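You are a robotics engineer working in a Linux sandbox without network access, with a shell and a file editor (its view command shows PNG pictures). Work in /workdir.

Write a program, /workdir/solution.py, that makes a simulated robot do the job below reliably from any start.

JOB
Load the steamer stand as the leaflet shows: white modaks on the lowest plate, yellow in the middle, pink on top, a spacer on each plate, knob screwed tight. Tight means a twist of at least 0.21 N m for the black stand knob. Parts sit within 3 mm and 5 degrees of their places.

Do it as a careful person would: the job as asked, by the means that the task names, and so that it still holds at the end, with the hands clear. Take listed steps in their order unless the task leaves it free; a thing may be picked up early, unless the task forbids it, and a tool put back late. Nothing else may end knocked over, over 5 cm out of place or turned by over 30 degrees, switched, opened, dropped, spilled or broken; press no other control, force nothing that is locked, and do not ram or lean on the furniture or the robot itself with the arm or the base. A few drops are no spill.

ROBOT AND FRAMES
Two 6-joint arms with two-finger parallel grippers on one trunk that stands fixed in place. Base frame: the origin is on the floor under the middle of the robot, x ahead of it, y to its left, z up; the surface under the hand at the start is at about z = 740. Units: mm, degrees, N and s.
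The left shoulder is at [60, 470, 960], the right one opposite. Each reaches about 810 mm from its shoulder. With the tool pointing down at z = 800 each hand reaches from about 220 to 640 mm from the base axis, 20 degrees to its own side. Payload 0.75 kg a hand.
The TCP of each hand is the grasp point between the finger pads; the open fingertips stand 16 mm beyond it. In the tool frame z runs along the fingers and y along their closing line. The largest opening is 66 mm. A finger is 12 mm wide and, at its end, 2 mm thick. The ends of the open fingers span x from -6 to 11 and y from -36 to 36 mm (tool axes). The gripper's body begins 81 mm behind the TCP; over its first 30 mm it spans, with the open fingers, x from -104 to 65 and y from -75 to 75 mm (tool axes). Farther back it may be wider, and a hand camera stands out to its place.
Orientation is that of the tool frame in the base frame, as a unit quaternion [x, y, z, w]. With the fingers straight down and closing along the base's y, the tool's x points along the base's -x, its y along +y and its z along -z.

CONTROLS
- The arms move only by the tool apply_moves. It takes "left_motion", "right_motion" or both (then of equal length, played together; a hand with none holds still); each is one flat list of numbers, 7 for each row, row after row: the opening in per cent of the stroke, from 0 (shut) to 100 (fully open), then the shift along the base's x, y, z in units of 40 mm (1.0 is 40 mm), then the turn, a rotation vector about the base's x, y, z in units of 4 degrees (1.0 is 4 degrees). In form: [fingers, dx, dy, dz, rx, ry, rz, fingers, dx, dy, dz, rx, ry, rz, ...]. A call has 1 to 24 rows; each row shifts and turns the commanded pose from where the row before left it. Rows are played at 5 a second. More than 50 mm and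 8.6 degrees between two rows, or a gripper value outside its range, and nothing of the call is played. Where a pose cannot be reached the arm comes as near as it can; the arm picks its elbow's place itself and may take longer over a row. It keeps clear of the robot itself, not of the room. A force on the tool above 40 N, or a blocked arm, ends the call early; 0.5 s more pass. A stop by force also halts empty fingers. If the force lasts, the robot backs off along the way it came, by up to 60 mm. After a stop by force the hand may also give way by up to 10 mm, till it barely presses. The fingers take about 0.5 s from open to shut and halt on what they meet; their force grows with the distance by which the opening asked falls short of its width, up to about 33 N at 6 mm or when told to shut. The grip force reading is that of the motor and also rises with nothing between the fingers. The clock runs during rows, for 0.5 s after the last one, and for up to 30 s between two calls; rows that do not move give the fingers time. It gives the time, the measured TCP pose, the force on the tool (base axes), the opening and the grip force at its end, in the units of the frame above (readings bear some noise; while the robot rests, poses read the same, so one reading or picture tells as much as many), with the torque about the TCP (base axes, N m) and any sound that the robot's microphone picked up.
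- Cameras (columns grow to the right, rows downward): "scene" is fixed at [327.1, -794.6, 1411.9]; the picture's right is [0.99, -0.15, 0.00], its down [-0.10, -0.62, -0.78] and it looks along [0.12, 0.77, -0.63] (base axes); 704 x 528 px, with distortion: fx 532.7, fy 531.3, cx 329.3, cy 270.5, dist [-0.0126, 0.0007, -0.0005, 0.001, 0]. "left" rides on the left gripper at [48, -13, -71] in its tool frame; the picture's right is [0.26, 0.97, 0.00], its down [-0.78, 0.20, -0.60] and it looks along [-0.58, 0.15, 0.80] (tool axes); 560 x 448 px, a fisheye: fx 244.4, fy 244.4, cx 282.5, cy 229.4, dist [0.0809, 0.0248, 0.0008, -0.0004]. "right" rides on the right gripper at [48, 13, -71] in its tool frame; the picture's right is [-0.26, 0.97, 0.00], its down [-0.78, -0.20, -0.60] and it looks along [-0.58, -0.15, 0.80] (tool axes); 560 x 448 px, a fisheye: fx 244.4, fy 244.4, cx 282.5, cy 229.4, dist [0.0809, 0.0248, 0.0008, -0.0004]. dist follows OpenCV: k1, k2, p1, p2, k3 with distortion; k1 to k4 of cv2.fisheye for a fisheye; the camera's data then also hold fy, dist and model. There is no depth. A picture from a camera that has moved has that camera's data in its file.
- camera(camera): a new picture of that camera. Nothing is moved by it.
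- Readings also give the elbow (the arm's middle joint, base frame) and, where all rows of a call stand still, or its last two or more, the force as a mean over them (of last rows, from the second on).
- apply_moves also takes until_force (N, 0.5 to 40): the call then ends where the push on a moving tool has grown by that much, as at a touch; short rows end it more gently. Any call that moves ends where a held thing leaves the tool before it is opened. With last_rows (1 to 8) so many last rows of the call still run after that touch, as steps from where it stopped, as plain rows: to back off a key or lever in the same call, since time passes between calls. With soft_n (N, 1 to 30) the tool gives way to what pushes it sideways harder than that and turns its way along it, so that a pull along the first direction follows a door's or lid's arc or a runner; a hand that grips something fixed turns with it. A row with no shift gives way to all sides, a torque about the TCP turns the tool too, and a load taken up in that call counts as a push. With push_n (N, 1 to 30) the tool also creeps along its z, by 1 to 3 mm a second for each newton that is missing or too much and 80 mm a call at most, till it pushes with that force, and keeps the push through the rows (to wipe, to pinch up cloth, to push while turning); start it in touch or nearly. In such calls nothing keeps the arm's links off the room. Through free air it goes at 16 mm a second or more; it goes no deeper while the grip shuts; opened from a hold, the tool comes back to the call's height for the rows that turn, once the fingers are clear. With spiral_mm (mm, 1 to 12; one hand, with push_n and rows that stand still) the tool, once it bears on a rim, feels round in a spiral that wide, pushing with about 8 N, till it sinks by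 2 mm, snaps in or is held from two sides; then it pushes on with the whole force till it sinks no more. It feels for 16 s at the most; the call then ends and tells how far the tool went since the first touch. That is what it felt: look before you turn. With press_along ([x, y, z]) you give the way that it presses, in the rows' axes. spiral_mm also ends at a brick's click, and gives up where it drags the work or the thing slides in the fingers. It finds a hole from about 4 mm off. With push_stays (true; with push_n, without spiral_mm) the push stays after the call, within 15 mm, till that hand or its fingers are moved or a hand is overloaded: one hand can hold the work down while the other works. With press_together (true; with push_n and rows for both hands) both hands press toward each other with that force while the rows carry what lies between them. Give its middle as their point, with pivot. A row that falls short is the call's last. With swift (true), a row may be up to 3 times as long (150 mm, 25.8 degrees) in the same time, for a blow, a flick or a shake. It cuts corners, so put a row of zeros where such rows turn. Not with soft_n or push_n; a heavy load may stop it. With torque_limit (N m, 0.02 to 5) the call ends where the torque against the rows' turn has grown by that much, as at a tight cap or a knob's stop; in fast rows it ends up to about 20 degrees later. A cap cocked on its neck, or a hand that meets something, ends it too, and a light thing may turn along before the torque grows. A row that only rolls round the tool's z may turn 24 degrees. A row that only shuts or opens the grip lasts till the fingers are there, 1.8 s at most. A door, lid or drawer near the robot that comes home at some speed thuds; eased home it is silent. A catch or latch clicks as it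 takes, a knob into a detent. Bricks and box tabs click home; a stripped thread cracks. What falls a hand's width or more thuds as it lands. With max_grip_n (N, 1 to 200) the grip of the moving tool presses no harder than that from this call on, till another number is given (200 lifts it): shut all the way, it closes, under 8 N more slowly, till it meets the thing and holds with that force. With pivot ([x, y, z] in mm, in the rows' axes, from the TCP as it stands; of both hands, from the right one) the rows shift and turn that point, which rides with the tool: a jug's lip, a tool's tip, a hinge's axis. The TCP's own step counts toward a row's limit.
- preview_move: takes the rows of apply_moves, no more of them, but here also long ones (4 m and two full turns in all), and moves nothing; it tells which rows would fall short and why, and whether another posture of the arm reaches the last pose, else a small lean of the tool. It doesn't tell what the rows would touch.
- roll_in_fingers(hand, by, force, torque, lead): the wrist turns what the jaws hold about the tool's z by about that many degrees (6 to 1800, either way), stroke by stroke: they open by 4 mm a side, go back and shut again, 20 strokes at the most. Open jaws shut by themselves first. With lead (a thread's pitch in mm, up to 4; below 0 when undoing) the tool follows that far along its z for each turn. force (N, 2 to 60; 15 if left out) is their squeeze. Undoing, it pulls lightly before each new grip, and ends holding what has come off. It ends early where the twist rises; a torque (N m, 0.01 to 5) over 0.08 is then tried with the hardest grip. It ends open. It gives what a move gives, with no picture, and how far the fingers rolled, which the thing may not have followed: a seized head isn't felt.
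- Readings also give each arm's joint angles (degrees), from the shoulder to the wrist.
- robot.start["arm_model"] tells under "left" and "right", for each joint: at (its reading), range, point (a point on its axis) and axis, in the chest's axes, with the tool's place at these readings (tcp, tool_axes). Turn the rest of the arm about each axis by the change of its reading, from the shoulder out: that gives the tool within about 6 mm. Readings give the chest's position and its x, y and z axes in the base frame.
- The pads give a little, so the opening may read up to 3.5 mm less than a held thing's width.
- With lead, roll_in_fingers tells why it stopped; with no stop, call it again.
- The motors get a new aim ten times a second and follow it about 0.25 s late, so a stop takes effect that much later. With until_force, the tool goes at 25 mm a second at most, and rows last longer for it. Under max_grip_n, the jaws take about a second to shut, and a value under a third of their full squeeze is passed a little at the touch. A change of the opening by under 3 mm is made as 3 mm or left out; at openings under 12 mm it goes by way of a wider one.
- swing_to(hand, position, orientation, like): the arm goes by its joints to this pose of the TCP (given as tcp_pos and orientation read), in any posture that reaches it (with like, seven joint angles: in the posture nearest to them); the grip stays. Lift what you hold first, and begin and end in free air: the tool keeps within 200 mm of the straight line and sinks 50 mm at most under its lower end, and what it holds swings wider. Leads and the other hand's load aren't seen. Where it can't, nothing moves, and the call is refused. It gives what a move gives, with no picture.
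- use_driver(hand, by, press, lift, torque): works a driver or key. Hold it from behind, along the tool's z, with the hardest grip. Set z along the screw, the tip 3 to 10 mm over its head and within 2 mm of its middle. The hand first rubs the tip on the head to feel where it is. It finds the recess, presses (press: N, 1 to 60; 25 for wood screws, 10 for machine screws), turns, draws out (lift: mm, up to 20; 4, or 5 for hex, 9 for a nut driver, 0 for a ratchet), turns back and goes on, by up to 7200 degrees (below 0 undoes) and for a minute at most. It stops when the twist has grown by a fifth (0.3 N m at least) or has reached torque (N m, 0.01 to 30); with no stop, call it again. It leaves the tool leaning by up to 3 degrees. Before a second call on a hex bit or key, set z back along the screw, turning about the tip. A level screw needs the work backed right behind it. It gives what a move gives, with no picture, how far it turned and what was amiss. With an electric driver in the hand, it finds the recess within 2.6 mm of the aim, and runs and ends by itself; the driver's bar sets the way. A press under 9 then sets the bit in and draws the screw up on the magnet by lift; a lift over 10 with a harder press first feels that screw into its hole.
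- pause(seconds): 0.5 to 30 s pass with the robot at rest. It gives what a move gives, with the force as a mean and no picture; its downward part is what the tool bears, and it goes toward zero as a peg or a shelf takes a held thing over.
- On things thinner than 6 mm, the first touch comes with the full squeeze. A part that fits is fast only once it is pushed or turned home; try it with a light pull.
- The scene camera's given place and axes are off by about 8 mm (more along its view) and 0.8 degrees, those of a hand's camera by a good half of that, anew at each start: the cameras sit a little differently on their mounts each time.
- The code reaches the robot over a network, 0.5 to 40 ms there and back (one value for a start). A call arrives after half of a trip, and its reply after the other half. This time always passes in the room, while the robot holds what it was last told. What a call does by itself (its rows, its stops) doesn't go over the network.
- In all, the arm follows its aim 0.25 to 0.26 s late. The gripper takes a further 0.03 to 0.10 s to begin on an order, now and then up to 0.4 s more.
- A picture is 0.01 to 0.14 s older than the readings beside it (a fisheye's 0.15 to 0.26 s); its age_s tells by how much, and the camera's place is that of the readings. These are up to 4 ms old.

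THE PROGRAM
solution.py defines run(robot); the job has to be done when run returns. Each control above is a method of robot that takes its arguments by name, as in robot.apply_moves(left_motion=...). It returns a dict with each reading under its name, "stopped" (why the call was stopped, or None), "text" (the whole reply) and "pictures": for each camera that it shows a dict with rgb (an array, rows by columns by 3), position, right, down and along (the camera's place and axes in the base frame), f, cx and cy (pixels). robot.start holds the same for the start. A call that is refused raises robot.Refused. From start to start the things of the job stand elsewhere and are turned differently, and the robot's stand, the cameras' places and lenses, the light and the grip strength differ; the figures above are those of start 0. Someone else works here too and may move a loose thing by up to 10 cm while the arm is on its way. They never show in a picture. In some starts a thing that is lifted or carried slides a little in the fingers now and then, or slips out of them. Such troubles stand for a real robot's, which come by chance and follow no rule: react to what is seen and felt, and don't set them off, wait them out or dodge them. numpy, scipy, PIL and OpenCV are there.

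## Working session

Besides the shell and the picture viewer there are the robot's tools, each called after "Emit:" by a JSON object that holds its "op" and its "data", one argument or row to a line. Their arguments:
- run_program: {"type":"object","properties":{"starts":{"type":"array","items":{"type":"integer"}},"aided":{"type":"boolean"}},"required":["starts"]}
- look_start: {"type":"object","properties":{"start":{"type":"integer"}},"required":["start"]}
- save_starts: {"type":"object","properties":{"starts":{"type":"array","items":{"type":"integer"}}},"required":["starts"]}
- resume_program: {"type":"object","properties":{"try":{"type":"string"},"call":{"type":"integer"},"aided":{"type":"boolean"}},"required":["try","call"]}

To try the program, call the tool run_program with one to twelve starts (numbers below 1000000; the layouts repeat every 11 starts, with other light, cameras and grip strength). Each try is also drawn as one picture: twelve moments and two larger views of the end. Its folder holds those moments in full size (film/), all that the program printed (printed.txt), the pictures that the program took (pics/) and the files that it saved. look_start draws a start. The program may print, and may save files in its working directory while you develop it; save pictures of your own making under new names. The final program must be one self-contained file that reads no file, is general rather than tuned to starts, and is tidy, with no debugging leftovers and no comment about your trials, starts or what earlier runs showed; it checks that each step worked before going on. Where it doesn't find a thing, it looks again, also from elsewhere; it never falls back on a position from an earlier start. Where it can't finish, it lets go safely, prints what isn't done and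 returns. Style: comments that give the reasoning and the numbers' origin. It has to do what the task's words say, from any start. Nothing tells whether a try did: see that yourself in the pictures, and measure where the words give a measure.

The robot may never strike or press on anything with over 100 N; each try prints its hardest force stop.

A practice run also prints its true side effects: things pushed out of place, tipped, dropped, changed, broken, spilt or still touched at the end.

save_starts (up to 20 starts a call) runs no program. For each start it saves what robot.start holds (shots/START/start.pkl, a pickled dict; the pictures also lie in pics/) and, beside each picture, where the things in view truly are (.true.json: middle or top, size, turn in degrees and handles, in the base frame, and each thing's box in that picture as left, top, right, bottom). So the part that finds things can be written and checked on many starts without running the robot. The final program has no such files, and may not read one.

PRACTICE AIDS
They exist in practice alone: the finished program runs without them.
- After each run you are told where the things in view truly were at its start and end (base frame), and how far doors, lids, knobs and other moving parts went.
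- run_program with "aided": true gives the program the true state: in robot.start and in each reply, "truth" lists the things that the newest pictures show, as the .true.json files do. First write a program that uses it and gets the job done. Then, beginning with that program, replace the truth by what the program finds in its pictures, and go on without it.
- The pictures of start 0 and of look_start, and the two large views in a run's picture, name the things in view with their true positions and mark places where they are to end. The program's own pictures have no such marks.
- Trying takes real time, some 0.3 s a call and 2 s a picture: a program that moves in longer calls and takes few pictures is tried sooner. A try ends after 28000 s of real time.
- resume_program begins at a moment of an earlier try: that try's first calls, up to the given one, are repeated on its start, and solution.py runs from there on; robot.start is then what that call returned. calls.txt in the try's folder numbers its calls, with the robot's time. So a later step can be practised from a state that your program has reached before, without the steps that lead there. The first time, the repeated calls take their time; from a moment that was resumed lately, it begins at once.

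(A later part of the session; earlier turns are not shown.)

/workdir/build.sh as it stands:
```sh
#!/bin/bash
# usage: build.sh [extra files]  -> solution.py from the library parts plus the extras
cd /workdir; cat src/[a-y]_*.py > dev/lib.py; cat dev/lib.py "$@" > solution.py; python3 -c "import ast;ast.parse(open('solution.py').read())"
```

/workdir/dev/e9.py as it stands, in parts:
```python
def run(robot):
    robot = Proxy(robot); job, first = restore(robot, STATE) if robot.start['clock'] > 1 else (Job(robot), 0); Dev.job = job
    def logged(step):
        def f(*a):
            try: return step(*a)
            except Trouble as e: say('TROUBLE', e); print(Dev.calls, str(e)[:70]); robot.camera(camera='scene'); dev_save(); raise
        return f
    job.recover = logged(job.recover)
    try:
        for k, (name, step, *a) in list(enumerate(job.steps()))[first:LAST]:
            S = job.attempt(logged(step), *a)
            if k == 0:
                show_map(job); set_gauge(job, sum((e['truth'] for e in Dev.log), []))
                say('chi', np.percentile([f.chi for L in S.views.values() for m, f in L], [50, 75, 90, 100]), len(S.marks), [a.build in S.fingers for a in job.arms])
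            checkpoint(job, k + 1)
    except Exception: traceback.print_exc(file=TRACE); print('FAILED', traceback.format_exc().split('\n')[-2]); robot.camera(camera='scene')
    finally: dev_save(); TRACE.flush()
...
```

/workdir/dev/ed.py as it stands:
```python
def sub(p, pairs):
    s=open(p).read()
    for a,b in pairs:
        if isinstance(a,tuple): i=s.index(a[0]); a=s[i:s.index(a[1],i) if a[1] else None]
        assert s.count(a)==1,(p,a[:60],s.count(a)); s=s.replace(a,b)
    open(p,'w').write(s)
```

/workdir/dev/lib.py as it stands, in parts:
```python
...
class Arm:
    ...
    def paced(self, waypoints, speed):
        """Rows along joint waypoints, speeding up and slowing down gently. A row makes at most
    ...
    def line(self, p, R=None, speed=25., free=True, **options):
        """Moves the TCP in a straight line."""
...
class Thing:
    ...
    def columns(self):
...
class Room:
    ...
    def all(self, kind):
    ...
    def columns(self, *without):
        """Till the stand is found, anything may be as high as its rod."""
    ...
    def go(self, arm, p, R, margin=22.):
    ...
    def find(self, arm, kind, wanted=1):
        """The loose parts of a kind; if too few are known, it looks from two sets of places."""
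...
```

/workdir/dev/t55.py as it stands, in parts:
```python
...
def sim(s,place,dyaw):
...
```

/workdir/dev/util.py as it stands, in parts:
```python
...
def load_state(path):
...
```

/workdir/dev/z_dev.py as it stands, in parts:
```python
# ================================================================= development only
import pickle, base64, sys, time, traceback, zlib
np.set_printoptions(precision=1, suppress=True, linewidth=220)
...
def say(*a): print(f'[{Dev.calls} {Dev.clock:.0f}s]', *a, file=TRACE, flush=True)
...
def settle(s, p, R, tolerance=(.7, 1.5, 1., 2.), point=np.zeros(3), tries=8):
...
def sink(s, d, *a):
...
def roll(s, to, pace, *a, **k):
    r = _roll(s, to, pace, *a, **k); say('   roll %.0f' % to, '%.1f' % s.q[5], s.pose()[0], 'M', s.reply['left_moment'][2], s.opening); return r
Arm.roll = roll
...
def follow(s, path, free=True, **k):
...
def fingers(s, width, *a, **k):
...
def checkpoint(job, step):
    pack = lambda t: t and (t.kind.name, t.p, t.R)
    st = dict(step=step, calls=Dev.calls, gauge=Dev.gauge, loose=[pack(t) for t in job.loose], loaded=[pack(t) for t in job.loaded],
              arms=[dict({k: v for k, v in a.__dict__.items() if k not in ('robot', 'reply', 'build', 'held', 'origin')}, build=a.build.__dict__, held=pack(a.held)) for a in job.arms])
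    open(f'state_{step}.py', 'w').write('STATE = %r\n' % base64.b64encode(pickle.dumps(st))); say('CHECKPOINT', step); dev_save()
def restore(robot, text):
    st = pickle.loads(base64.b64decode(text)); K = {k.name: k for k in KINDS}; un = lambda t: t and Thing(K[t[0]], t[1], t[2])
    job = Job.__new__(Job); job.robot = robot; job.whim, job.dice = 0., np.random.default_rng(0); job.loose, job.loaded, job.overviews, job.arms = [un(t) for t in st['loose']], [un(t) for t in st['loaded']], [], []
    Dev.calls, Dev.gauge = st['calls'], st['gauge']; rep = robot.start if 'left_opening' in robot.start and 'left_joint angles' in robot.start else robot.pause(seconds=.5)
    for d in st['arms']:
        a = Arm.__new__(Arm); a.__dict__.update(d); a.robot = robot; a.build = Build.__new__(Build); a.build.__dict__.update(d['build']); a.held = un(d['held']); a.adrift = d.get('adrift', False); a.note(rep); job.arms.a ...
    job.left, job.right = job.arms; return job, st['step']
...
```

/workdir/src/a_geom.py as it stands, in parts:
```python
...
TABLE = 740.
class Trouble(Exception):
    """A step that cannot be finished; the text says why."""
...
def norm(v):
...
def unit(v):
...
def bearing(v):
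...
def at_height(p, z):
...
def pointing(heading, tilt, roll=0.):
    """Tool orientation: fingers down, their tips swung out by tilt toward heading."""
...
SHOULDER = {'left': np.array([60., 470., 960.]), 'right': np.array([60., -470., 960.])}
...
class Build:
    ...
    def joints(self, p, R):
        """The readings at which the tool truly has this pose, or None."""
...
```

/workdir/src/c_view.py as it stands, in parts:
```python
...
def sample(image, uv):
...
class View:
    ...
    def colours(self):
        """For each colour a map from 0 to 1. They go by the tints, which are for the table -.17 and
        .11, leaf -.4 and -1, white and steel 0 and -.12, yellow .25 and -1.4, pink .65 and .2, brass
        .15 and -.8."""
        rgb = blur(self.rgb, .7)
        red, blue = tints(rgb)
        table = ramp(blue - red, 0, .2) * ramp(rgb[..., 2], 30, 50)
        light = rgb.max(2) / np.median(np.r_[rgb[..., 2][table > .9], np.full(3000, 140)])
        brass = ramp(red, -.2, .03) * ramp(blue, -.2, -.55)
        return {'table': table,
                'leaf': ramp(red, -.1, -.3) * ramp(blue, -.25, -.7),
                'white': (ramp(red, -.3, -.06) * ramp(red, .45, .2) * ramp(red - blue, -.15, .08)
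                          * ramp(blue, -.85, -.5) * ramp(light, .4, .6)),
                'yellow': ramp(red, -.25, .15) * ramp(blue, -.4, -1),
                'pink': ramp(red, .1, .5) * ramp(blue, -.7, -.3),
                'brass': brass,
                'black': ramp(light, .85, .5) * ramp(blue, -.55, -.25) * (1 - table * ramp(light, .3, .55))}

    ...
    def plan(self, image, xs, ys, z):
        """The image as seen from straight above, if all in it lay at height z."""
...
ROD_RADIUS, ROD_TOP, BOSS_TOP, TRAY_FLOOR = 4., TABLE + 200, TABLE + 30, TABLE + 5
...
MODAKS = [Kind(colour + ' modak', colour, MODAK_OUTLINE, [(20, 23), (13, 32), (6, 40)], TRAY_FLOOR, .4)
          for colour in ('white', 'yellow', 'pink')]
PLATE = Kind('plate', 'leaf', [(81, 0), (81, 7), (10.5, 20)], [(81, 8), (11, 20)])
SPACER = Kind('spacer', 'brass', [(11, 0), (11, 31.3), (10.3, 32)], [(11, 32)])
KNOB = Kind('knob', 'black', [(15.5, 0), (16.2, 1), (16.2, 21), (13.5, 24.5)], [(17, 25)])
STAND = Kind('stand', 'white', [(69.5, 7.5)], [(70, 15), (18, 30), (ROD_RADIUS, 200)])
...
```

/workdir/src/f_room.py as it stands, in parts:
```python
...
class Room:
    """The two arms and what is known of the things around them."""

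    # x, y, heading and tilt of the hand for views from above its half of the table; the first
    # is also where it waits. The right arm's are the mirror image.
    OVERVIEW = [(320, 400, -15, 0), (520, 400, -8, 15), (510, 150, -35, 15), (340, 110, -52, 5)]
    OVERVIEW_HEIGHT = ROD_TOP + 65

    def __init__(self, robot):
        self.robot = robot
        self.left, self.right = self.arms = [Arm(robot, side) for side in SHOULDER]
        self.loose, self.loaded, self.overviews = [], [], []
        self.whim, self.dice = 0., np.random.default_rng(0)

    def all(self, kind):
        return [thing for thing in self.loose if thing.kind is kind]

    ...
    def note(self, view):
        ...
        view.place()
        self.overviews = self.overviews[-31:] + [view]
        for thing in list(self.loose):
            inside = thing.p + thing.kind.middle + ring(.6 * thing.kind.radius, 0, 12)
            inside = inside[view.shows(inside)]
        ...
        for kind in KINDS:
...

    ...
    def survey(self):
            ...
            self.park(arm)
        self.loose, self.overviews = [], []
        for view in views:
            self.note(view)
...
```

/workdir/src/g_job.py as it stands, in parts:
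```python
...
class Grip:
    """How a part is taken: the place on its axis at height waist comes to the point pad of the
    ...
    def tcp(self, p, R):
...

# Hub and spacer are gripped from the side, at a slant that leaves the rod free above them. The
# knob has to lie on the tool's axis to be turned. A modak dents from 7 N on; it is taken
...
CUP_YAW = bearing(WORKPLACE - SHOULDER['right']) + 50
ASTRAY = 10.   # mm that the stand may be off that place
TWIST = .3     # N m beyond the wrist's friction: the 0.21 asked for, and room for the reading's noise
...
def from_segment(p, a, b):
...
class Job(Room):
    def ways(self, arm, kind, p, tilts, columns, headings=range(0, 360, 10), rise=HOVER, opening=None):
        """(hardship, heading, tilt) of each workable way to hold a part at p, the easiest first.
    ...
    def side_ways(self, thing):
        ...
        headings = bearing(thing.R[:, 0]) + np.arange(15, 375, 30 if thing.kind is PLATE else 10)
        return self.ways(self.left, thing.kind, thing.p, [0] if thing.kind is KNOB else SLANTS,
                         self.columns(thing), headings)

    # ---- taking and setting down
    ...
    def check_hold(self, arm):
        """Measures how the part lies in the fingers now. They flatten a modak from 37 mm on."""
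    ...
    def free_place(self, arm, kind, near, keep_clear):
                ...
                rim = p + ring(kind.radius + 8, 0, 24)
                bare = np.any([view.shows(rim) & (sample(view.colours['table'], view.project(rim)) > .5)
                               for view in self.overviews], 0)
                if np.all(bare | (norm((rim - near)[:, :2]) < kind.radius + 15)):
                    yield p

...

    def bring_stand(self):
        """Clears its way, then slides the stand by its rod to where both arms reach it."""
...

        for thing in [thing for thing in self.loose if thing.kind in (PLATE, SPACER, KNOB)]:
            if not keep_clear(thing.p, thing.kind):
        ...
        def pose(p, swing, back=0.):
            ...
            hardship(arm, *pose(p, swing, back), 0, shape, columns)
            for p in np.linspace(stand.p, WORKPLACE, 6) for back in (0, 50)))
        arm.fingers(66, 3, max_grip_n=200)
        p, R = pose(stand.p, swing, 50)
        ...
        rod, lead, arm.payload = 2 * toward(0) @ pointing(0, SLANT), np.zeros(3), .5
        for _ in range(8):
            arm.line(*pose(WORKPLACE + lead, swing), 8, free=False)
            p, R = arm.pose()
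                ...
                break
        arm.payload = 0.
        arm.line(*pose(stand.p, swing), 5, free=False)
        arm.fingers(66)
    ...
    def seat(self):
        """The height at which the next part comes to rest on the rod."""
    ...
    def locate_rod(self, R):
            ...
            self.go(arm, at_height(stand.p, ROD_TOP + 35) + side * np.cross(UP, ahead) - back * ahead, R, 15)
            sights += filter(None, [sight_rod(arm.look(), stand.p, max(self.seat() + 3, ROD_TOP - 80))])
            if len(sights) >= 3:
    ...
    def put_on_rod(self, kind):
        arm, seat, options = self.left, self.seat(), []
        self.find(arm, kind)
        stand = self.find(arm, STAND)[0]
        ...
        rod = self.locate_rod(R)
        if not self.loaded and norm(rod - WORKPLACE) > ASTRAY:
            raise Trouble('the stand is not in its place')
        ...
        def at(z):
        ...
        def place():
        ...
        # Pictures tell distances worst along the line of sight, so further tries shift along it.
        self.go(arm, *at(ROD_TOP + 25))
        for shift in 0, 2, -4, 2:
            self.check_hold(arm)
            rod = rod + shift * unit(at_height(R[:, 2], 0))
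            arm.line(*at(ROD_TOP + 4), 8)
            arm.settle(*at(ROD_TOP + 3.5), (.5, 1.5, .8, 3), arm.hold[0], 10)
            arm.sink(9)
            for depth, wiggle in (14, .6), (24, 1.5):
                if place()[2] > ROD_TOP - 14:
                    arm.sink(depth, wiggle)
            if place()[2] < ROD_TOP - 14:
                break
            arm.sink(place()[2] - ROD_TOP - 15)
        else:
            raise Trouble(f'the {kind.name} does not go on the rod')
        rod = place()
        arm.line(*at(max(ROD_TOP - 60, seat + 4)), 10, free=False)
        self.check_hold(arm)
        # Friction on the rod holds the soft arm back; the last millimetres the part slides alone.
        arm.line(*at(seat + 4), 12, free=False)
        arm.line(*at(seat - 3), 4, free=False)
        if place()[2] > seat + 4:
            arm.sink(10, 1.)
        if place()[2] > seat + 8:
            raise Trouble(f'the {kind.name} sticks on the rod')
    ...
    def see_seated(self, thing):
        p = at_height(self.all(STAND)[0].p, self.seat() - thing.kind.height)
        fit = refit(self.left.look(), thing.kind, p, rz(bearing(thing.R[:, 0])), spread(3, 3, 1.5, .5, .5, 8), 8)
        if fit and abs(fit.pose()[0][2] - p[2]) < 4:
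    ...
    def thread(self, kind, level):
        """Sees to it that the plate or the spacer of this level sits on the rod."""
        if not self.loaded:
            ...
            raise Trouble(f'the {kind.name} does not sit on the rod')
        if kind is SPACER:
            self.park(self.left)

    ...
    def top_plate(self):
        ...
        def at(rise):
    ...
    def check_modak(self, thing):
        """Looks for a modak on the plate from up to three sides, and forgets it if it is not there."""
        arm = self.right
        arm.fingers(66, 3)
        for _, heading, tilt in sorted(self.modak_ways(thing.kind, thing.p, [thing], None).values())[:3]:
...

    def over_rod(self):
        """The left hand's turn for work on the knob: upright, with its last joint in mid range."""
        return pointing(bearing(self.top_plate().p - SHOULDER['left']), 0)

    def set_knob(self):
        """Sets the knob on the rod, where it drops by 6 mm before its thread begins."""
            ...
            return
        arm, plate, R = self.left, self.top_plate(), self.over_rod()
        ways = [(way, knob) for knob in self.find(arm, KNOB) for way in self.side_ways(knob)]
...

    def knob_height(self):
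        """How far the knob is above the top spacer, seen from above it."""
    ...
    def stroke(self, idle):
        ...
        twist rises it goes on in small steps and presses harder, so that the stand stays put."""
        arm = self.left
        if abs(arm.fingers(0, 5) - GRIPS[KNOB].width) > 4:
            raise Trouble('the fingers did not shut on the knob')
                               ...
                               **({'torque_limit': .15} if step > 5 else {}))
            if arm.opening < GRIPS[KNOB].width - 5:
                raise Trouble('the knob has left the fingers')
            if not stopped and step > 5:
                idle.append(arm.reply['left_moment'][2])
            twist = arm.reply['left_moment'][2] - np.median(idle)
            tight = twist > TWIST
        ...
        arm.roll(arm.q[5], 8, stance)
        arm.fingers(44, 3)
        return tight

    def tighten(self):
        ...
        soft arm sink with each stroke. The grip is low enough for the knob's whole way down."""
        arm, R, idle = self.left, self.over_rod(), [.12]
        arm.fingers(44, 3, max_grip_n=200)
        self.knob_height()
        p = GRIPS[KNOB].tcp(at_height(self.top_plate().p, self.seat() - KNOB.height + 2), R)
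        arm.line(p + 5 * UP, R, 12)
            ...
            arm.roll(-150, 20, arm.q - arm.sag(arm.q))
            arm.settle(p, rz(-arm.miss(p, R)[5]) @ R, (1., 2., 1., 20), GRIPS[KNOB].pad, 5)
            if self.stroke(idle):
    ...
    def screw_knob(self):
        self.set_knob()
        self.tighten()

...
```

```bash
cd /workdir && cat > /tmp/e.py <<'E'
import sys; sys.path.insert(0,'dev')
from ed import sub
sub('src/g_job.py',[
(("# Hub and spacer are gripped","ASTRAY ="),'''# Hub, spacer and knob are gripped from the side, at a slant that leaves the rod free above them.
# To be turned the knob has to lie on the tool's axis. A modak dents from 7 N on; it is taken by
# its belly and in the middle of the pads, lest they squeeze it out.
SLANT = 52.
SLANTS = SLANT, 44.   # the steeper one reaches farther, but not far down the rod
GRIPS = {PLATE: Grip(14, (5.9, 0, 7.1), 38, 21, .1), SPACER: Grip(15, (5.9, 0, 7.1), 40, 21, .06),
         KNOB: Grip(14, (5.9, 0, 7.1), 50, 32, .02),
         **{kind: Grip(14.5, (2.5, 0, 8), 54, 33, .03, 5) for kind in MODAKS}}
TURNING = Grip(11, (0, 0, 10), 44, 32, 0)
KNOB_REST = ROD_TOP - 6.5   # the knob drops so far on the rod before its thread begins

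# Here the left arm reaches the rod and the right one all four cups, which it does best when they
# lie to both sides of its line to the rod.
WORKPLACE = np.array([315., -22., TABLE])
CUP_YAW = bearing(WORKPLACE - SHOULDER['right']) + 46
TRAY_MARGIN = 66.   # the tray's corners lie up to 60 mm beyond its modaks
'''),
("""        return self.ways(self.left, thing.kind, thing.p, [0] if thing.kind is KNOB else SLANTS,
                         self.columns(thing), headings)
""","""        return self.ways(self.left, thing.kind, thing.p, SLANTS, self.columns(thing), headings)
"""),
(("    def bring_stand(self):","        for thing in [thing for thing in self.loose if thing.kind in (PLATE"),'''    def beside_tray(self, p):
        """The place nearest to p, on its left, where the stand's foot is clear of the tray."""
        for shift in range(0, 300, 2):
            if all(norm((p + [0, shift, 0] - thing.p)[:2]) > STAND.radius + TRAY_MARGIN
                   for thing in self.loose if thing.kind in MODAKS and thing.p[1] < p[1] + 60):
                break
        return p + [0, shift, 0]

    def bring_stand(self):
        """Clears its way, then slides the stand by its rod to where both arms reach it."""
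        arm, stand, goal = self.right, self.find(self.right, STAND)[0], self.beside_tray(WORKPLACE)
        if norm(stand.p - goal) < ASTRAY - 3:
            return
        track = [stand.p] + [self.beside_tray(p) for p in np.linspace(stand.p, goal, 7)[1:]]

        def keep_clear(p, kind):
            return (min(from_segment(p, a, b) for a, b in zip(track, track[1:])) > STAND.radius + kind.radius + 12
                    and norm((p - goal)[:2]) > PLATE.radius + kind.radius + 25)

'''),
("""            for p in np.linspace(stand.p, WORKPLACE, 6) for back in (0, 50)))
""","""            for p in track for back in (0, 50)))
"""),
(("        for _ in range(8):\n            arm.line(*pose(WORKPLACE + lead","        arm.payload = 0.\n        arm.line(*pose(stand.p, swing), 5"),'''        arm.follow(arm.paced([arm.q] + [arm.joints(*pose(p, swing)) for p in track[1:]], 8), False)
        for _ in range(8):
            p, R = arm.pose()
            stand.p = at_height(p + R @ rod, TABLE)
            lead += .7 * (goal - stand.p)
            if norm(goal - stand.p) < 3.5:
                break
            arm.line(*pose(goal + lead, swing), 8, free=False)
        stand.p = at_height(arm.pose()[0] + arm.pose()[1] @ rod, TABLE)
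'''),
("max(self.seat() + 3, ROD_TOP - 80)","max(self.seat() + 2, ROD_TOP - 80)"),
("""        arm, seat, options = self.left, self.seat(), []
""","""        arm, seat, options = self.left, KNOB_REST if kind is KNOB else self.seat(), []
"""),
("norm(rod - WORKPLACE) > ASTRAY","norm(rod - self.beside_tray(WORKPLACE)) > ASTRAY"),
(("        self.go(arm, *at(ROD_TOP + 25))","        if place()[2] > seat + 4:"),'''        self.go(arm, *at(ROD_TOP + 25))
        entered = max(ROD_TOP - 14, seat + 3.5)
        for shift in 0, 2, -4, 2:
            self.check_hold(arm)
            rod = rod + shift * unit(at_height(R[:, 2], 0))
            arm.line(*at(ROD_TOP + 4), 8)
            arm.settle(*at(ROD_TOP + 3.5), (.5, 1.5, .8, 3), arm.hold[0], 10)
            arm.sink(9)
            for depth, wiggle in (14, .6), (24, 1.5):
                if place()[2] > entered:
                    arm.sink(depth, wiggle)
            if place()[2] < entered:
                break
            arm.sink(place()[2] - ROD_TOP - 15)
        else:
            raise Trouble(f'the {kind.name} does not go on the rod')
        rod = place()
        if kind is not KNOB:
            arm.line(*at(max(ROD_TOP - 60, seat + 4)), 10, free=False)
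            self.check_hold(arm)
            arm.line(*at(seat + 4), 12, free=False)
        # Friction on the rod holds the soft arm back; the last millimetres the part slides alone.
        arm.line(*at(seat - 3), 4, free=False)
'''),
("""        p = at_height(self.all(STAND)[0].p, self.seat() - thing.kind.height)
""","""        p = at_height(self.all(STAND)[0].p, KNOB_REST if thing.kind is KNOB else self.seat() - thing.kind.height)
"""),
('''"""Sees to it that the plate or the spacer of this level sits on the rod."""''','''"""Sees to it that the part of this kind and level sits on the rod."""'''),
("        if kind is SPACER:\n            self.park","        if kind is not PLATE:\n            self.park"),
(("    def over_rod(self):","    def knob_height"),'''    def over_rod(self):
        """The right hand's turn for work on the knob: upright, with its last joint in mid range."""
        return pointing(bearing(self.top_plate().p - SHOULDER['right']), 0)

'''),
("arm, plate, R = self.left, self.top_plate(), self.over_rod()","arm, plate, R = self.right, self.top_plate(), self.over_rod()"),
("""        arm = self.left
        if abs(arm.fingers(0, 5) - GRIPS[KNOB].width) > 4:""","""        arm = self.right
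        if abs(arm.fingers(0, 5) - TURNING.width) > 4:"""),
("arm.opening < GRIPS[KNOB].width - 5","arm.opening < TURNING.width - 5"),
("idle.append(arm.reply['left_moment'][2])","idle.append(arm.reply['right_moment'][2])"),
("twist = arm.reply['left_moment'][2]","twist = arm.reply['right_moment'][2]"),
("        arm.fingers(44, 3)\n","        arm.fingers(TURNING.opening, 3)\n"),
("""        arm, R, idle = self.left, self.over_rod(), [.12]
        arm.fingers(44, 3, max_grip_n=200)
""","""        arm, R, idle = self.right, self.over_rod(), [.12]
        arm.fingers(TURNING.opening, 3, max_grip_n=200)
"""),
("p = GRIPS[KNOB].tcp(at_height(self.top_plate().p","p = TURNING.tcp(at_height(self.top_plate().p"),
("(1., 2., 1., 20), GRIPS[KNOB].pad, 5)","(1., 2., 1., 20), TURNING.pad, 5)"),
("        self.set_knob()\n","        self.thread(KNOB, 1)\n"),
])
sub('dev/z_dev.py',[("s.reply['left_moment'][2]","s.reply[s.side + '_moment'][2]")])
E
python3 /tmp/e.py; ./build.sh dev/z_dev.py dev/e9.py; cd dev; cat > t56.py <<'E'
from t55 import *
for s in range(11):
    job=load_state(f'/workdir/runs/{"025" if s else "021"}_start{s}/state_1.py'); job.loose=[t for t in job.loose if t.p[0]<790]
    st=job.all(STAND)[0].p if job.all(STAND) else np.array([621,-119,740.]); goal=job.beside_tray(WORKPLACE)
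    print(s,st[:2].round(),goal[:2],[int((job.beside_tray(p)-p)[1]) for p in np.linspace(st,goal,7)],sim(s,goal,0),flush=True)
E
time python3 t56.py
```

```text
0 [549. -56.] [315. -22.] [0, 0, 0, 0, 0, 0, 0] | 10:0.1 0:0.1 10:0.0 0:0.1 | 40:0.1 30:0.1 10:0.0 10:0.0 | 10:0.0 10:0.0 10:0.0 10:0.0
1 [ 578. -141.] [315. -22.] [0, 0, 0, 0, 0, 0, 0] | 30:0.1 0:0.1 10:0.0 0:0.1 | 10:0.2 30:0.1 10:0.0 10:0.0 | 10:0.0 10:0.0 10:0.0 10:0.0
2 [449. -69.] [315. -22.] [0, 0, 0, 0, 0, 0, 0] | 20:0.1 0:0.1 40:0.0 0:0.1 | 40:0.1 30:0.1 10:0.0 10:0.0 | 10:0.0 10:0.0 10:0.0 10:0.0
3 [599. -81.] [315. -22.] [0, 0, 0, 0, 0, 0, 0] | 30:0.1 0:0.1 30:0.1 0:0.1 | 30:0.1 30:0.1 10:0.0 10:0.0 | 10:0.0 10:0.0 10:0.0 10:0.0
4 [527. -79.] [315. -22.] [0, 0, 0, 0, 0, 0, 0] | 30:0.1 0:0.1 40:0.0 0:0.1 | 30:0.1 30:0.1 10:0.0 10:0.0 | 10:0.0 10:0.0 10:0.0 10:0.0
5 [454.  34.] [315. -22.] [0, 0, 0, 0, 0, 0, 0] | 30:0.1 0:0.1 40:0.0 0:0.1 | 30:0.1 30:0.1 20:0.0 10:0.0 | 10:0.0 10:0.0 10:0.0 10:0.0
6 [ 652. -126.] [315. -22.] [0, 0, 0, 0, 0, 0, 0] | 30:0.1 0:0.1 40:0.0 0:0.1 | 40:0.1 30:0.1 10:0.0 10:0.0 | 10:0.0 10:0.0 10:0.0 10:0.0
7 [534.  38.] [315. -14.] [0, 0, 0, 0, 0, 0, 0] | 40:0.1 0:0.2 10:0.0 0:0.1 | 40:0.1 30:0.2 10:0.0 10:0.0 | 10:0.1 10:0.1 10:0.0 10:0.0
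8 [ 621. -119.] [315. -22.] [0, 0, 0, 0, 0, 0, 0] | 10:0.1 0:0.1 10:0.0 0:0.1 | 40:0.1 30:0.1 10:0.0 10:0.0 | 10:0.0 10:0.0 10:0.0 10:0.0
9 [621. -88.] [315. -22.] [0, 0, 0, 0, 0, 0, 0] | 30:0.1 0:0.1 40:0.0 0:0.1 | 10:0.2 30:0.1 10:0.0 10:0.0 | 10:0.0 10:0.0 10:0.0 10:0.0
10 [392. -26.] [315. -22.] [0, 0, 0, 0, 0, 0, 0] | 30:0.1 0:0.1 40:0.0 0:0.1 | 40:0.1 30:0.1 10:0.0 10:0.0 | 10:0.0 10:0.0 10:0.0 10:0.0
real	2m39.328s
user	2m29.357s
sys	0m0.346s
```

```bash
cd /workdir && cat > /tmp/e.py <<'E'
import sys; sys.path.insert(0,'dev')
from ed import sub
sub('src/c_view.py',[("light = rgb.max(2) / np.median(np.r_[rgb[..., 2][table > .9], np.full(3000, 140)])","light = rgb.max(2) / float(np.median(np.r_[rgb[..., 2][table > .9], np.full(3000, 140)]))")])
sub('src/f_room.py',[("""        self.loose, self.loaded, self.overviews = [], [], []
""","""        self.loose, self.loaded = [], []
        self.bare = 0.   # for each place of the grid, whether the bare table has been seen there
"""),
("""    OVERVIEW_HEIGHT = ROD_TOP + 65
""","""    OVERVIEW_HEIGHT = ROD_TOP + 65
    GRID = np.arange(200., 900, 5), np.arange(-700., 700, 5)
"""),
("""        self.overviews = self.overviews[-31:] + [view]
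""","""        self.bare = np.maximum(self.bare, view.plan(view.colours['table'], *self.GRID, TABLE))
"""),
("        self.loose, self.overviews = [], []\n","        self.loose, self.bare = [], 0.\n")])
sub('src/g_job.py',[(("                bare = np.any(","                if np.all(bare"),"""                bare = sample(self.bare, (rim[:, :2] - [axis[0] for axis in self.GRID]) / 5) > .5
""")])
sub('dev/z_dev.py',[("job.loose, job.loaded, job.overviews, job.arms = [un(t) for t in st['loose']], [un(t) for t in st['loaded']], [], []","job.loose, job.loaded, job.bare, job.arms = [un(t) for t in st['loose']], [un(t) for t in st['loaded']], st['bare'].astype(np.float32), []"),
("st = dict(step=step,","st = dict(bare=job.bare > .5, step=step,"),
("say('CHECKPOINT', step)","say('CHECKPOINT', step, 'MB', resource.getrusage(0).ru_maxrss // 1024, 'cpu %.0f' % time.process_time())"),("import pickle,","import resource, pickle,")])
sub('dev/e9.py',[("len(S.marks), [a.build in S.fingers for a in job.arms])","len(S.marks), [a.build in S.fingers for a in job.arms]); del S")])
E
python3 /tmp/e.py; ./build.sh dev/z_dev.py dev/e9.py
```

```text
(no output)
```

Emit:
{"op": "run_program", "data": {
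  "starts": [1,3,5,8,10],
  "aided": true
}}

```text
start 1: the program ran to its end; ended at 1686 s after 788 calls; force stops 0; side effects: none; picture: runs/026_start1/film.png
truly, at the start (base frame, mm): steamer stand foot middle [581.0, -140.0, 840.0], turned -92.0 degrees; steamer plate middle [461.0, 67.0, 750.0], turned -101.0 degrees; brass spacer middle [468.0, 220.0, 756.0], turned 160.0 degrees; white modak middle [446.0, -463.0, 764.0], turned -15.0 degrees; white modak middle [443.0, -319.0, 764.0], turned -89.0 degrees; white modak middle [659.0, -315.0, 764.0], turned -116.0 degrees; white modak middle [660.0, -387.0, 764.0], turned -79.0 degrees; steamer plate middle [671.0, 102.0, 750.0], turned -78.0 degrees; brass spacer middle [377.0, 275.0, 756.0], turned -149.0 degrees; yellow modak middle [662.0, -459.0, 764.0], turned -42.0 degrees; yellow modak middle [588.0, -389.0, 764.0], turned 170.0 degrees; yellow modak middle [518.0, -462.0, 764.0], turned 96.0 degrees; yellow modak middle [587.0, -317.0, 764.0], turned 133.0 degrees; steamer plate middle [666.0, 368.0, 750.0], turned 107.0 degrees; brass spacer middle [519.0, 235.0, 756.0], turned 156.0 degrees; pink modak middle [515.0, -318.0, 764.0], turned 22.0 degrees
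truly, at the end (base frame, mm): steamer stand foot middle [310.0, -9.0, 840.0], turned -85.0 degrees; steamer plate middle [310.0, -8.0, 780.0], turned -136.0 degrees; white modak middle [260.0, -8.0, 794.0], turned 43.0 degrees; white modak middle [360.0, -10.0, 794.0], turned 34.0 degrees; white modak middle [309.0, -58.0, 794.0], turned 68.0 degrees; steamer plate middle [310.0, -8.0, 884.0], turned -135.0 degrees; yellow modak middle [360.0, -10.0, 846.0], turned 50.0 degrees; yellow modak middle [309.0, -59.0, 846.0], turned -178.0 degrees; yellow modak middle [261.0, -8.0, 846.0], turned -85.0 degrees; steamer plate middle [310.0, -9.0, 832.0], turned 44.0 degrees; brass spacer middle [310.0, -8.0, 910.0], turned 164.0 degrees; pink modak middle [310.0, -57.0, 897.0], turned 94.0 degrees; pink modak middle [359.0, -9.0, 897.0], turned -128.0 degrees; pink modak middle [261.0, -8.0, 897.0], turned 172.0 degrees; pink modak middle [311.0, 41.0, 897.0], turned -165.0 degrees; black stand knob middle [310.0, -9.0, 939.0], turned 149.0 degrees
252 the rod is not where it was
587 the rod is not where it was
610 the rod is not where it was
742 the fingers did not shut on the knob

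start 3: the program ran to its end; ended at 1409 s after 645 calls; force stops 0; side effects: none; picture: runs/026_start3/film.png
truly, at the start (base frame, mm): steamer stand foot middle [594.0, -87.0, 840.0], turned 85.0 degrees; steamer plate middle [431.0, 99.0, 750.0], turned -84.0 degrees; brass spacer middle [272.0, 172.0, 756.0], turned -163.0 degrees; white modak middle [470.0, -439.0, 764.0], turned 2.0 degrees; white modak middle [425.0, -303.0, 764.0], turned -72.0 degrees; white modak middle [631.0, -236.0, 764.0], turned -99.0 degrees; white modak middle [653.0, -304.0, 764.0], turned -62.0 degrees; steamer plate middle [689.0, 116.0, 750.0], turned -86.0 degrees; brass spacer middle [412.0, 291.0, 756.0], turned -117.0 degrees; yellow modak middle [675.0, -372.0, 764.0], turned -25.0 degrees; yellow modak middle [585.0, -326.0, 764.0], turned -173.0 degrees; yellow modak middle [538.0, -417.0, 764.0], turned 113.0 degrees; yellow modak middle [562.0, -258.0, 764.0], turned 150.0 degrees; steamer plate middle [626.0, 376.0, 750.0], turned -86.0 degrees; brass spacer middle [509.0, 327.0, 756.0], turned -164.0 degrees; pink modak middle [494.0, -280.0, 764.0], turned 39.0 degrees
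truly, at the end (base frame, mm): steamer stand foot middle [306.0, -25.0, 840.0], turned 109.0 degrees; steamer plate middle [305.0, -26.0, 780.0], turned -121.0 degrees; white modak middle [257.0, -36.0, 794.0], turned 42.0 degrees; white modak middle [317.0, -74.0, 794.0], turned 47.0 degrees; steamer plate middle [305.0, -25.0, 884.0], turned 154.0 degrees; yellow modak middle [257.0, -33.0, 846.0], turned 109.0 degrees; yellow modak middle [355.0, -15.0, 846.0], turned 89.0 degrees; yellow modak middle [313.0, -76.0, 846.0], turned -168.0 degrees; steamer plate middle [305.0, -25.0, 832.0], turned -125.0 degrees; brass spacer middle [306.0, -25.0, 910.0], turned 170.0 degrees; pink modak middle [321.0, -72.0, 897.0], turned 110.0 degrees; pink modak middle [257.0, -41.0, 898.0], turned 82.0 degrees; pink modak middle [353.0, -10.0, 897.0], turned -63.0 degrees; pink modak middle [288.0, 21.0, 897.0], turned -119.0 degrees; black stand knob middle [306.0, -25.0, 939.0], turned -72.0 degrees; steel tray with a banana leaf middle [550.0, -338.0, 744.0], turned -72.0 degrees

start 5: the program ran to its end; ended at 1571 s after 713 calls; force stops 0; side effects: none; picture: runs/026_start5/film.png
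truly, at the start (base frame, mm): steamer stand foot middle [453.0, 35.0, 840.0], turned -114.0 degrees; steamer plate middle [513.0, 245.0, 750.0], turned -105.0 degrees; brass spacer middle [528.0, 527.0, 756.0], turned -122.0 degrees; white modak middle [474.0, -321.0, 764.0], turned -23.0 degrees; white modak middle [492.0, -178.0, 764.0], turned -97.0 degrees; white modak middle [706.0, -205.0, 764.0], turned -124.0 degrees; white modak middle [697.0, -277.0, 764.0], turned -87.0 degrees; steamer plate middle [737.0, 226.0, 750.0], turned -72.0 degrees; brass spacer middle [535.0, 377.0, 756.0], turned -67.0 degrees; yellow modak middle [688.0, -348.0, 764.0], turned -50.0 degrees; yellow modak middle [626.0, -268.0, 764.0], turned 162.0 degrees; yellow modak middle [545.0, -330.0, 764.0], turned 88.0 degrees; yellow modak middle [635.0, -196.0, 764.0], turned 125.0 degrees; steamer plate middle [773.0, 467.0, 750.0], turned -37.0 degrees; brass spacer middle [374.0, 381.0, 756.0], turned 3.0 degrees; pink modak middle [564.0, -187.0, 764.0], turned 14.0 degrees
truly, at the end (base frame, mm): steamer stand foot middle [304.0, -4.0, 840.0], turned -115.0 degrees; steamer plate middle [303.0, -3.0, 780.0], turned 138.0 degrees; brass spacer middle [304.0, -3.0, 910.0], turned -135.0 degrees; white modak middle [253.0, -6.0, 794.0], turned 114.0 degrees; white modak middle [306.0, -52.0, 794.0], turned -64.0 degrees; steamer plate middle [304.0, -3.0, 884.0], turned -133.0 degrees; yellow modak middle [306.0, -53.0, 846.0], turned -138.0 degrees; yellow modak middle [255.0, -5.0, 846.0], turned -160.0 degrees; yellow modak middle [355.0, -3.0, 845.0], turned -89.0 degrees; steamer plate middle [304.0, -3.0, 832.0], turned -133.0 degrees; pink modak middle [353.0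, -1.0, 897.0], turned -39.0 degrees; pink modak middle [305.0, -51.0, 897.0], turned -160.0 degrees; pink modak middle [303.0, 47.0, 897.0], turned -131.0 degrees; pink modak middle [254.0, -5.0, 897.0], turned -78.0 degrees; black stand knob middle [304.0, -4.0, 939.0], turned -144.0 degrees; steel tray with a banana leaf middle [590.0, -263.0, 744.0], turned -97.0 degrees
69 the stand is not in its place
681 the fingers did not shut on the knob

start 8: the program ran to its end; ended at 1721 s after 809 calls; force stops 0; side effects: none; picture: runs/026_start8/film.png
truly, at the start (base frame, mm): steamer stand foot middle [621.0, -119.0, 840.0], turned 1.0 degrees; steamer plate middle [392.0, -23.0, 750.0], turned -89.0 degrees; brass spacer middle [447.0, 168.0, 756.0], turned 138.0 degrees; white modak middle [457.0, -507.0, 764.0], turned -4.0 degrees; white modak middle [426.0, -366.0, 764.0], turned -78.0 degrees; white modak middle [637.0, -320.0, 764.0], turned -105.0 degrees; white modak middle [652.0, -390.0, 764.0], turned -68.0 degrees; steamer plate middle [647.0, 86.0, 750.0], turned -58.0 degrees; brass spacer middle [519.0, 255.0, 756.0], turned 109.0 degrees; yellow modak middle [668.0, -461.0, 764.0], turned -31.0 degrees; yellow modak middle [582.0, -406.0, 764.0], turned -179.0 degrees; yellow modak middle [527.0, -492.0, 764.0], turned 107.0 degrees; yellow modak middle [566.0, -335.0, 764.0], turned 144.0 degrees; steamer plate middle [653.0, 331.0, 750.0], turned -93.0 degrees; brass spacer middle [370.0, 227.0, 756.0], turned -160.0 degrees; pink modak middle [496.0, -351.0, 764.0], turned 33.0 degrees
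truly, at the end (base frame, mm): steamer stand foot middle [316.0, -21.0, 840.0], turned 23.0 degrees; steamer plate middle [316.0, -22.0, 832.0], turned -125.0 degrees; white modak middle [308.0, 30.0, 794.0], turned -53.0 degrees; steamer plate middle [316.0, -21.0, 884.0], turned -125.0 degrees; brass spacer middle [316.0, -21.0, 910.0], turned 137.0 degrees; yellow modak middle [306.0, 28.0, 846.0], turned -91.0 degrees; steamer plate middle [316.0, -21.0, 780.0], turned 146.0 degrees; pink modak middle [308.0, 27.0, 898.0], turned -91.0 degrees; pink modak middle [267.0, -30.0, 898.0], turned 83.0 degrees; pink modak middle [365.0, -13.0, 898.0], turned 112.0 degrees; pink modak middle [324.0, -70.0, 898.0], turned 51.0 degrees; black stand knob middle [316.0, -21.0, 939.0], turned -26.0 degrees
562 the rod is not where it was
585 the rod is not where it was
608 the rod is not where it was
631 the rod is not where it was
654 the rod is not where it was
771 the fingers did not shut on the knob
790 the plate is not where it was
807 the plate is not where it was
FAILED <run_path>.Trouble: the plate is not where it was

start 10: the program ran to its end; ended at 1428 s after 680 calls; force stops 0; side effects: none; picture: runs/026_start10/film.png
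truly, at the start (base frame, mm): steamer stand foot middle [391.0, -32.0, 840.0], turned 78.0 degrees; steamer plate middle [457.0, 196.0, 750.0], turned -83.0 degrees; brass spacer middle [506.0, 377.0, 756.0], turned -31.0 degrees; white modak middle [465.0, -369.0, 764.0], turned -14.0 degrees; white modak middle [462.0, -225.0, 764.0], turned -88.0 degrees; white modak middle [677.0, -220.0, 764.0], turned -115.0 degrees; white modak middle [679.0, -292.0, 764.0], turned -78.0 degrees; steamer plate middle [687.0, 168.0, 750.0], turned -81.0 degrees; brass spacer middle [481.0, 427.0, 756.0], turned -110.0 degrees; yellow modak middle [681.0, -363.0, 764.0], turned -41.0 degrees; yellow modak middle [607.0, -293.0, 764.0], turned 171.0 degrees; yellow modak middle [537.0, -367.0, 764.0], turned 97.0 degrees; yellow modak middle [605.0, -221.0, 764.0], turned 134.0 degrees; steamer plate middle [682.0, 405.0, 750.0], turned -36.0 degrees; brass spacer middle [310.0, 202.0, 756.0], turned -57.0 degrees; pink modak middle [533.0, -223.0, 764.0], turned 23.0 degrees
truly, at the end (base frame, mm): steamer stand foot middle [314.0, -20.0, 840.0], turned 84.0 degrees; steamer plate middle [313.0, -20.0, 780.0], turned 150.0 degrees; brass spacer middle [314.0, -20.0, 910.0], turned 0.0 degrees; white modak middle [301.0, 29.0, 794.0], turned 29.0 degrees; white modak middle [265.0, -31.0, 794.0], turned 39.0 degrees; white modak middle [326.0, -68.0, 794.0], turned 17.0 degrees; steamer plate middle [314.0, -20.0, 832.0], turned -125.0 degrees; yellow modak middle [321.0, -70.0, 846.0], turned -165.0 degrees; yellow modak middle [263.0, -30.0, 846.0], turned -145.0 degrees; yellow modak middle [305.0, 29.0, 846.0], turned 120.0 degrees; steamer plate middle [313.0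, -20.0, 884.0], turned -32.0 degrees; pink modak middle [265.0, -30.0, 897.0], turned -62.0 degrees; pink modak middle [303.0, 31.0, 897.0], turned -24.0 degrees; pink modak middle [325.0, -67.0, 897.0], turned 56.0 degrees; pink modak middle [362.0, -8.0, 897.0], turned 122.0 degrees; black stand knob middle [314.0, -20.0, 939.0], turned 49.0 degrees
380 the left arm was stopped: stopped in row 11 (left hand): the held thin
```

```bash
cd /workdir; for s in 1 3 5 8 10; do echo "== $s"; grep -h placed runs/026_start$s/trace.txt | sed 's/.*placed//; s/True TRUE//; s/tilt/t/' | tr -s ' ' | tr '\n' ';'; echo; grep -c "settle False" runs/026_start$s/trace.txt; grep "CHECKPOINT" runs/026_start$s/trace.txt | tail -1; done; awk -F'[][ ]' '$2>=715' runs/026_start1/trace.txt | grep -v "settle True\|roll -150" | cut -c1-170 | head -70
```

```text
== 1
 [0.5 1.3 0.2] [0.9 1.8 0. ] t 0; [ 0.2 -0.7 0. ] [ 0.8 -0.7 0. ] t 0; [-0.7 -0.5 0.1] [-1. -0.3 0. ] t 0; [-0.3 0.1 0.1] [-0.5 0.2 0. ] t 0; [-0.4 0.4 0.1] [0.2 0.5 0. ] t 0; [-0.7 -0.5 -0.3] [ 0.5 -0.2 0. ] t 0; [ 0.5 0.8 -0. ] [0.7 1. 0. ] t 0; [ 0.4 0.2 -0. ] [ 0.8 -0.7 0. ] t 0; [ 0.3 0.5 -0. ] [-0. 0.4 0. ] t 0; [ 0.5 -0.3 0.1] [0.4 0. 0. ] t 0; [-0.8 0.6 -0.1] [-1.4 0.2 0. ] t 0; [0. 0.4 0.2] [0.2 0.6 0. ] t 0;
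8
[788 1686s] CHECKPOINT 11 MB 337 cpu 73
== 3
 [-0.3 -0.2 0.1] [ 0.5 -0. 0. ] t 0; [ 0.2 1.1 -0. ] [0.5 1.4 0. ] t 0; [-0.9 0.3 0.1] [-0.9 0.8 0. ] t 0; [-0. -0.5 0.3] [ 0.4 -0.2 0. ] t 0; [-1. -0.8 -0.3] [-0.8 -0.2 0. ] t 0; [-1.3 0.9 0. ] [-1.2 1. 0. ] t 0; [-0.2 0.3 0.1] [-0.5 1.3 0. ] t 0; [ 1.2 -0.8 -0.3] [ 1.6 -1. 0. ] t 0; [-0.3 0.6 -0. ] [ -0.6 5.9 -52. ] t 0; [ 1.3 1.3 -0.1] [ -7.8 -0.2 -52. ] t 0; [ 0.2 -0.4 0.1] [ 0.2 -0.4 0. ] t 0; [ 0.2 -0.3 0.1] [ -2. -8.1 -52. ] t 0;
1
[645 1408s] CHECKPOINT 11 MB 341 cpu 67
== 5
 [-0.8 -1.1 -0.1] [-0.4 -1.2 0. ] t 0; [-0.6 0.5 0.2] [-0.4 1.1 0. ] t 0; [-0.1 -0.9 0.1] [-0.1 -0.7 0. ] t 0; [-0.9 0.6 0. ] [-0.3 1. 0. ] t 0; [ 0.2 -0.5 -0.1] [ 0.3 -1. 0. ] t 0; [ 1.3 0.3 -0.3] [1.4 1.2 0. ] t 0; [-0.2 -0.2 0.1] [-0.2 -0.4 0. ] t 0; [ 0.7 -0.6 -0. ] [ 0.2 -1.2 0. ] t 0; [-0.6 0.5 0.1] [ 0.5 -0. -52. ] t 0; [ 0.7 -0.8 0. ] [ 0.9 -0.8 0. ] t 0; [ 0.1 -0.2 0.1] [ 0. 0.5 -52. ] t 0; [ 0.1 0.3 -0.1] [-0.5 0. 0. ] t 0;
6
[713 1571s] CHECKPOINT 11 MB 307 cpu 63
== 8
 [-1. 0.6 0.1] [-1.6 1.3 0. ] t 0; [-0.3 0.7 0. ] [-0.2 -0. 0. ] t 0; [ 0.2 -0.2 0. ] [-0.7 0.3 0. ] t 0; [ 0.5 -0.8 0.2] [ 0.7 -1. 0. ] t 0; [-0.7 0.3 -0.4] [-0.8 1. 0. ] t 0; [-0.9 -0.5 -0.1] [-0.3 0.1 0. ] t 0; [-0.4 0.6 0. ] [-0.4 1.1 0. ] t 0; [-0.1 0.8 -0.1] [0.4 1.2 0. ] t 0; [ 0.8 0.1 -0. ] [ 1.2 -0.4 0. ] t 0; [-0. -0.3 0. ] [ 0.8 -0.5 -52. ] t 0; [ 0.1 -0.1 0.2] [ -0.1 -0.7 -52. ] t 0; [0.2 0.2 0.2] [ -0.3 0.1 -52. ] t 0;
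1
[552 1186s] CHECKPOINT 10 MB 339 cpu 61
== 10
 [-0.6 -0.6 0.2] [-1.1 -0.4 0. ] t 0; [-0.1 -1. -0. ] [-1. -0.8 0. ] t 0; [-0.4 -1.5 0.1] [-0.8 -1.8 0. ] t 0; [-0. -0.3 0.1] [-0.1 -0.3 0. ] t 0; [ 0.2 0.1 -0.2] [ 0.2 -0.4 0. ] t 0; [ 0.2 0.2 -0.1] [ 0.6 -0.4 0. ] t 0; [ 0.7 -1.4 0.1] [ 1.1 -2.2 0. ] t 0; [ 0.1 -1.1 0. ] [ 0.6 -1.7 0. ] t 0; [ 0.9 1.2 -0.1] [1.7 2.1 0. ] t 0; [-0.1 -0. 0.1] [ 0.2 -1.2 0. ] t 0; [0.3 0.7 0.2] [0.8 0.9 0. ] t 0; [0.6 0.7 0.1] [0.3 1.5 0. ] t 0;
2
[680 1428s] CHECKPOINT 11 MB 307 cpu 63
[715 1516s]    settle False 5 [-3.  -1.5 -8.3 -1.3  0.2 -3.5]
[716 1517s]    shut 30.8 23.5 q [  61.   34.   60.   -0.   84. -152.]
[717 1521s]    roll -52 -52.6 [315.6 -16.8 957.8] M 0.13 30.8
[718 1524s]    roll 47 46.3 [312.4 -13.6 957.7] M 0.09 30.8
[719 1528s]    roll 146 144.9 [314.2 -11.7 957.2] M 0.08 30.8
[720 1529s]    roll 150 148.4 [314.1 -11.7 957. ] M 0.13 30.8
[721 1530s]    roll 148 147.4 [314.  -12.  957.1] M -0.12 30.8
[728 1549s]    settle False 5 [ -5.   -3.1 -10.3  -1.3   0.5  -4.9]
[729 1550s]    shut 30.0 23.7 q [  61.   34.   58.   -0.   85. -155.]
[730 1554s]    roll -55 -55.4 [318.6 -16.3 961.2] M 0.17 29.3
[731 1558s]    roll 45 43.7 [307.9  -9.3 960.9] M 0.11 29.3
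[732 1561s]    roll 144 141.8 [309.1  -0.2 959.7] M 0.12 29.3
[733 1562s]    roll 150 148.2 [309.9  -0.3 959.6] M 0.09 29.3
[734 1564s]    roll 148 147.0 [309.7  -1.3 959.7] M -0.05 29.3
[741 1586s]    settle False 5 [ -4.6  -6.8 -18.3  -2.9   1.1  -6.4]
[742 1588s]    shut 0.0 18.6 q [  61.   33.   57.   -0.   84. -157.]
[742 1588s] TROUBLE the fingers did not shut on the knob
[743 1588s] recover
[748 1602s] search right
[757 1620s] thread knob 
[758 1622s] tighten
[759 1623s] knob_height
[761 1628s]    see_plate<knob_height plate [308.7  -6.6 873.8] lean 0.3 d [ -5.8  11.8   0.3  -0.2   0.3 -10.2] holes 18 | est-true [-1.1  0.3 -0.2] tilt 0
[761 1628s]    knob_height<tighten knob [309.   -6.5 928.8] lean 0.3 d [ 0.  -0.1 -1.1  0.   0.   0. ] seen 0.81 share 0.75 fill 1.00 | est-true [-0.8  0.4  1.8] tilt 0
[761 1628s]  -> knob_height 2.940017301423488
[765 1637s]    shut 30.8 24.1 q [  62.   37.   56.   -1.   87. -150.]
[766 1642s]    roll -50 -50.1 [309.9  -6.7 948.1] M 0.12 30.8
[767 1645s]    roll 50 49.9 [309.5  -6.6 947.5] M 0.11 30.4
[768 1649s]    roll 150 149.5 [309.5  -6.3 947.1] M 0.16 30.4
[769 1650s]    roll 150 149.5 [309.4  -6.3 947.1] M 0.07 30.4
[773 1658s]    shut 29.6 23.6 q [  62.   37.   56.   -0.   86. -149.]
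[774 1661s]   !! apply_moves ['stopped in row 9 (right hand): the torque grew by the amount asked; the commanded pose is now the measured one']
[774 1661s]    roll -49 -97.5 [309.4  -6.4 949. ] M -0.11 29.6
[775 1662s]    roll -93 -94.5 [309.3  -6.4 949. ] M 0.08 29.6
[776 1666s]    roll 6 4.8 [309.6  -7.1 948.6] M 0.27 29.6
[777 1667s]    roll 9 8.0 [309.6  -7.2 948.6] M 0.32 29.6
[778 1668s]    roll 12 11.2 [309.6  -7.  948.7] M 0.38 29.6
[779 1669s]    roll 15 14.1 [309.6  -7.  948.7] M 0.38 29.6
[780 1670s]    roll 18 17.1 [309.7  -7.1 948.6] M 0.37 29.6
[781 1672s]    roll 21 20.1 [309.   -7.4 948.5] M 0.46 29.6
[782 1673s]    roll 20 20.2 [309.1  -7.4 948.5] M -0.13 29.6
[784 1677s] knob_height
[787 1680s]    see_plate<knob_height plate [308.5  -7.9 873.8] lean 0.1 d [-0.2 -1.3 -0.   0.1 -0.3 -2.2] holes 15 | est-true [-0.2 -0.  -0.2] tilt 0
[787 1680s]    knob_height<tighten knob [308.7  -8.1 928. ] lean 0.2 d [ 0.3 -0.3 -1.8  0.1  0.2 -0. ] seen 1.00 share 0.70 fill 1.00 | est-true [-0.   0.7  2. ] tilt 0
[787 1680s]  -> knob_height 2.2244601649548557
[788 1686s] CHECKPOINT 11 MB 337 cpu 73
```

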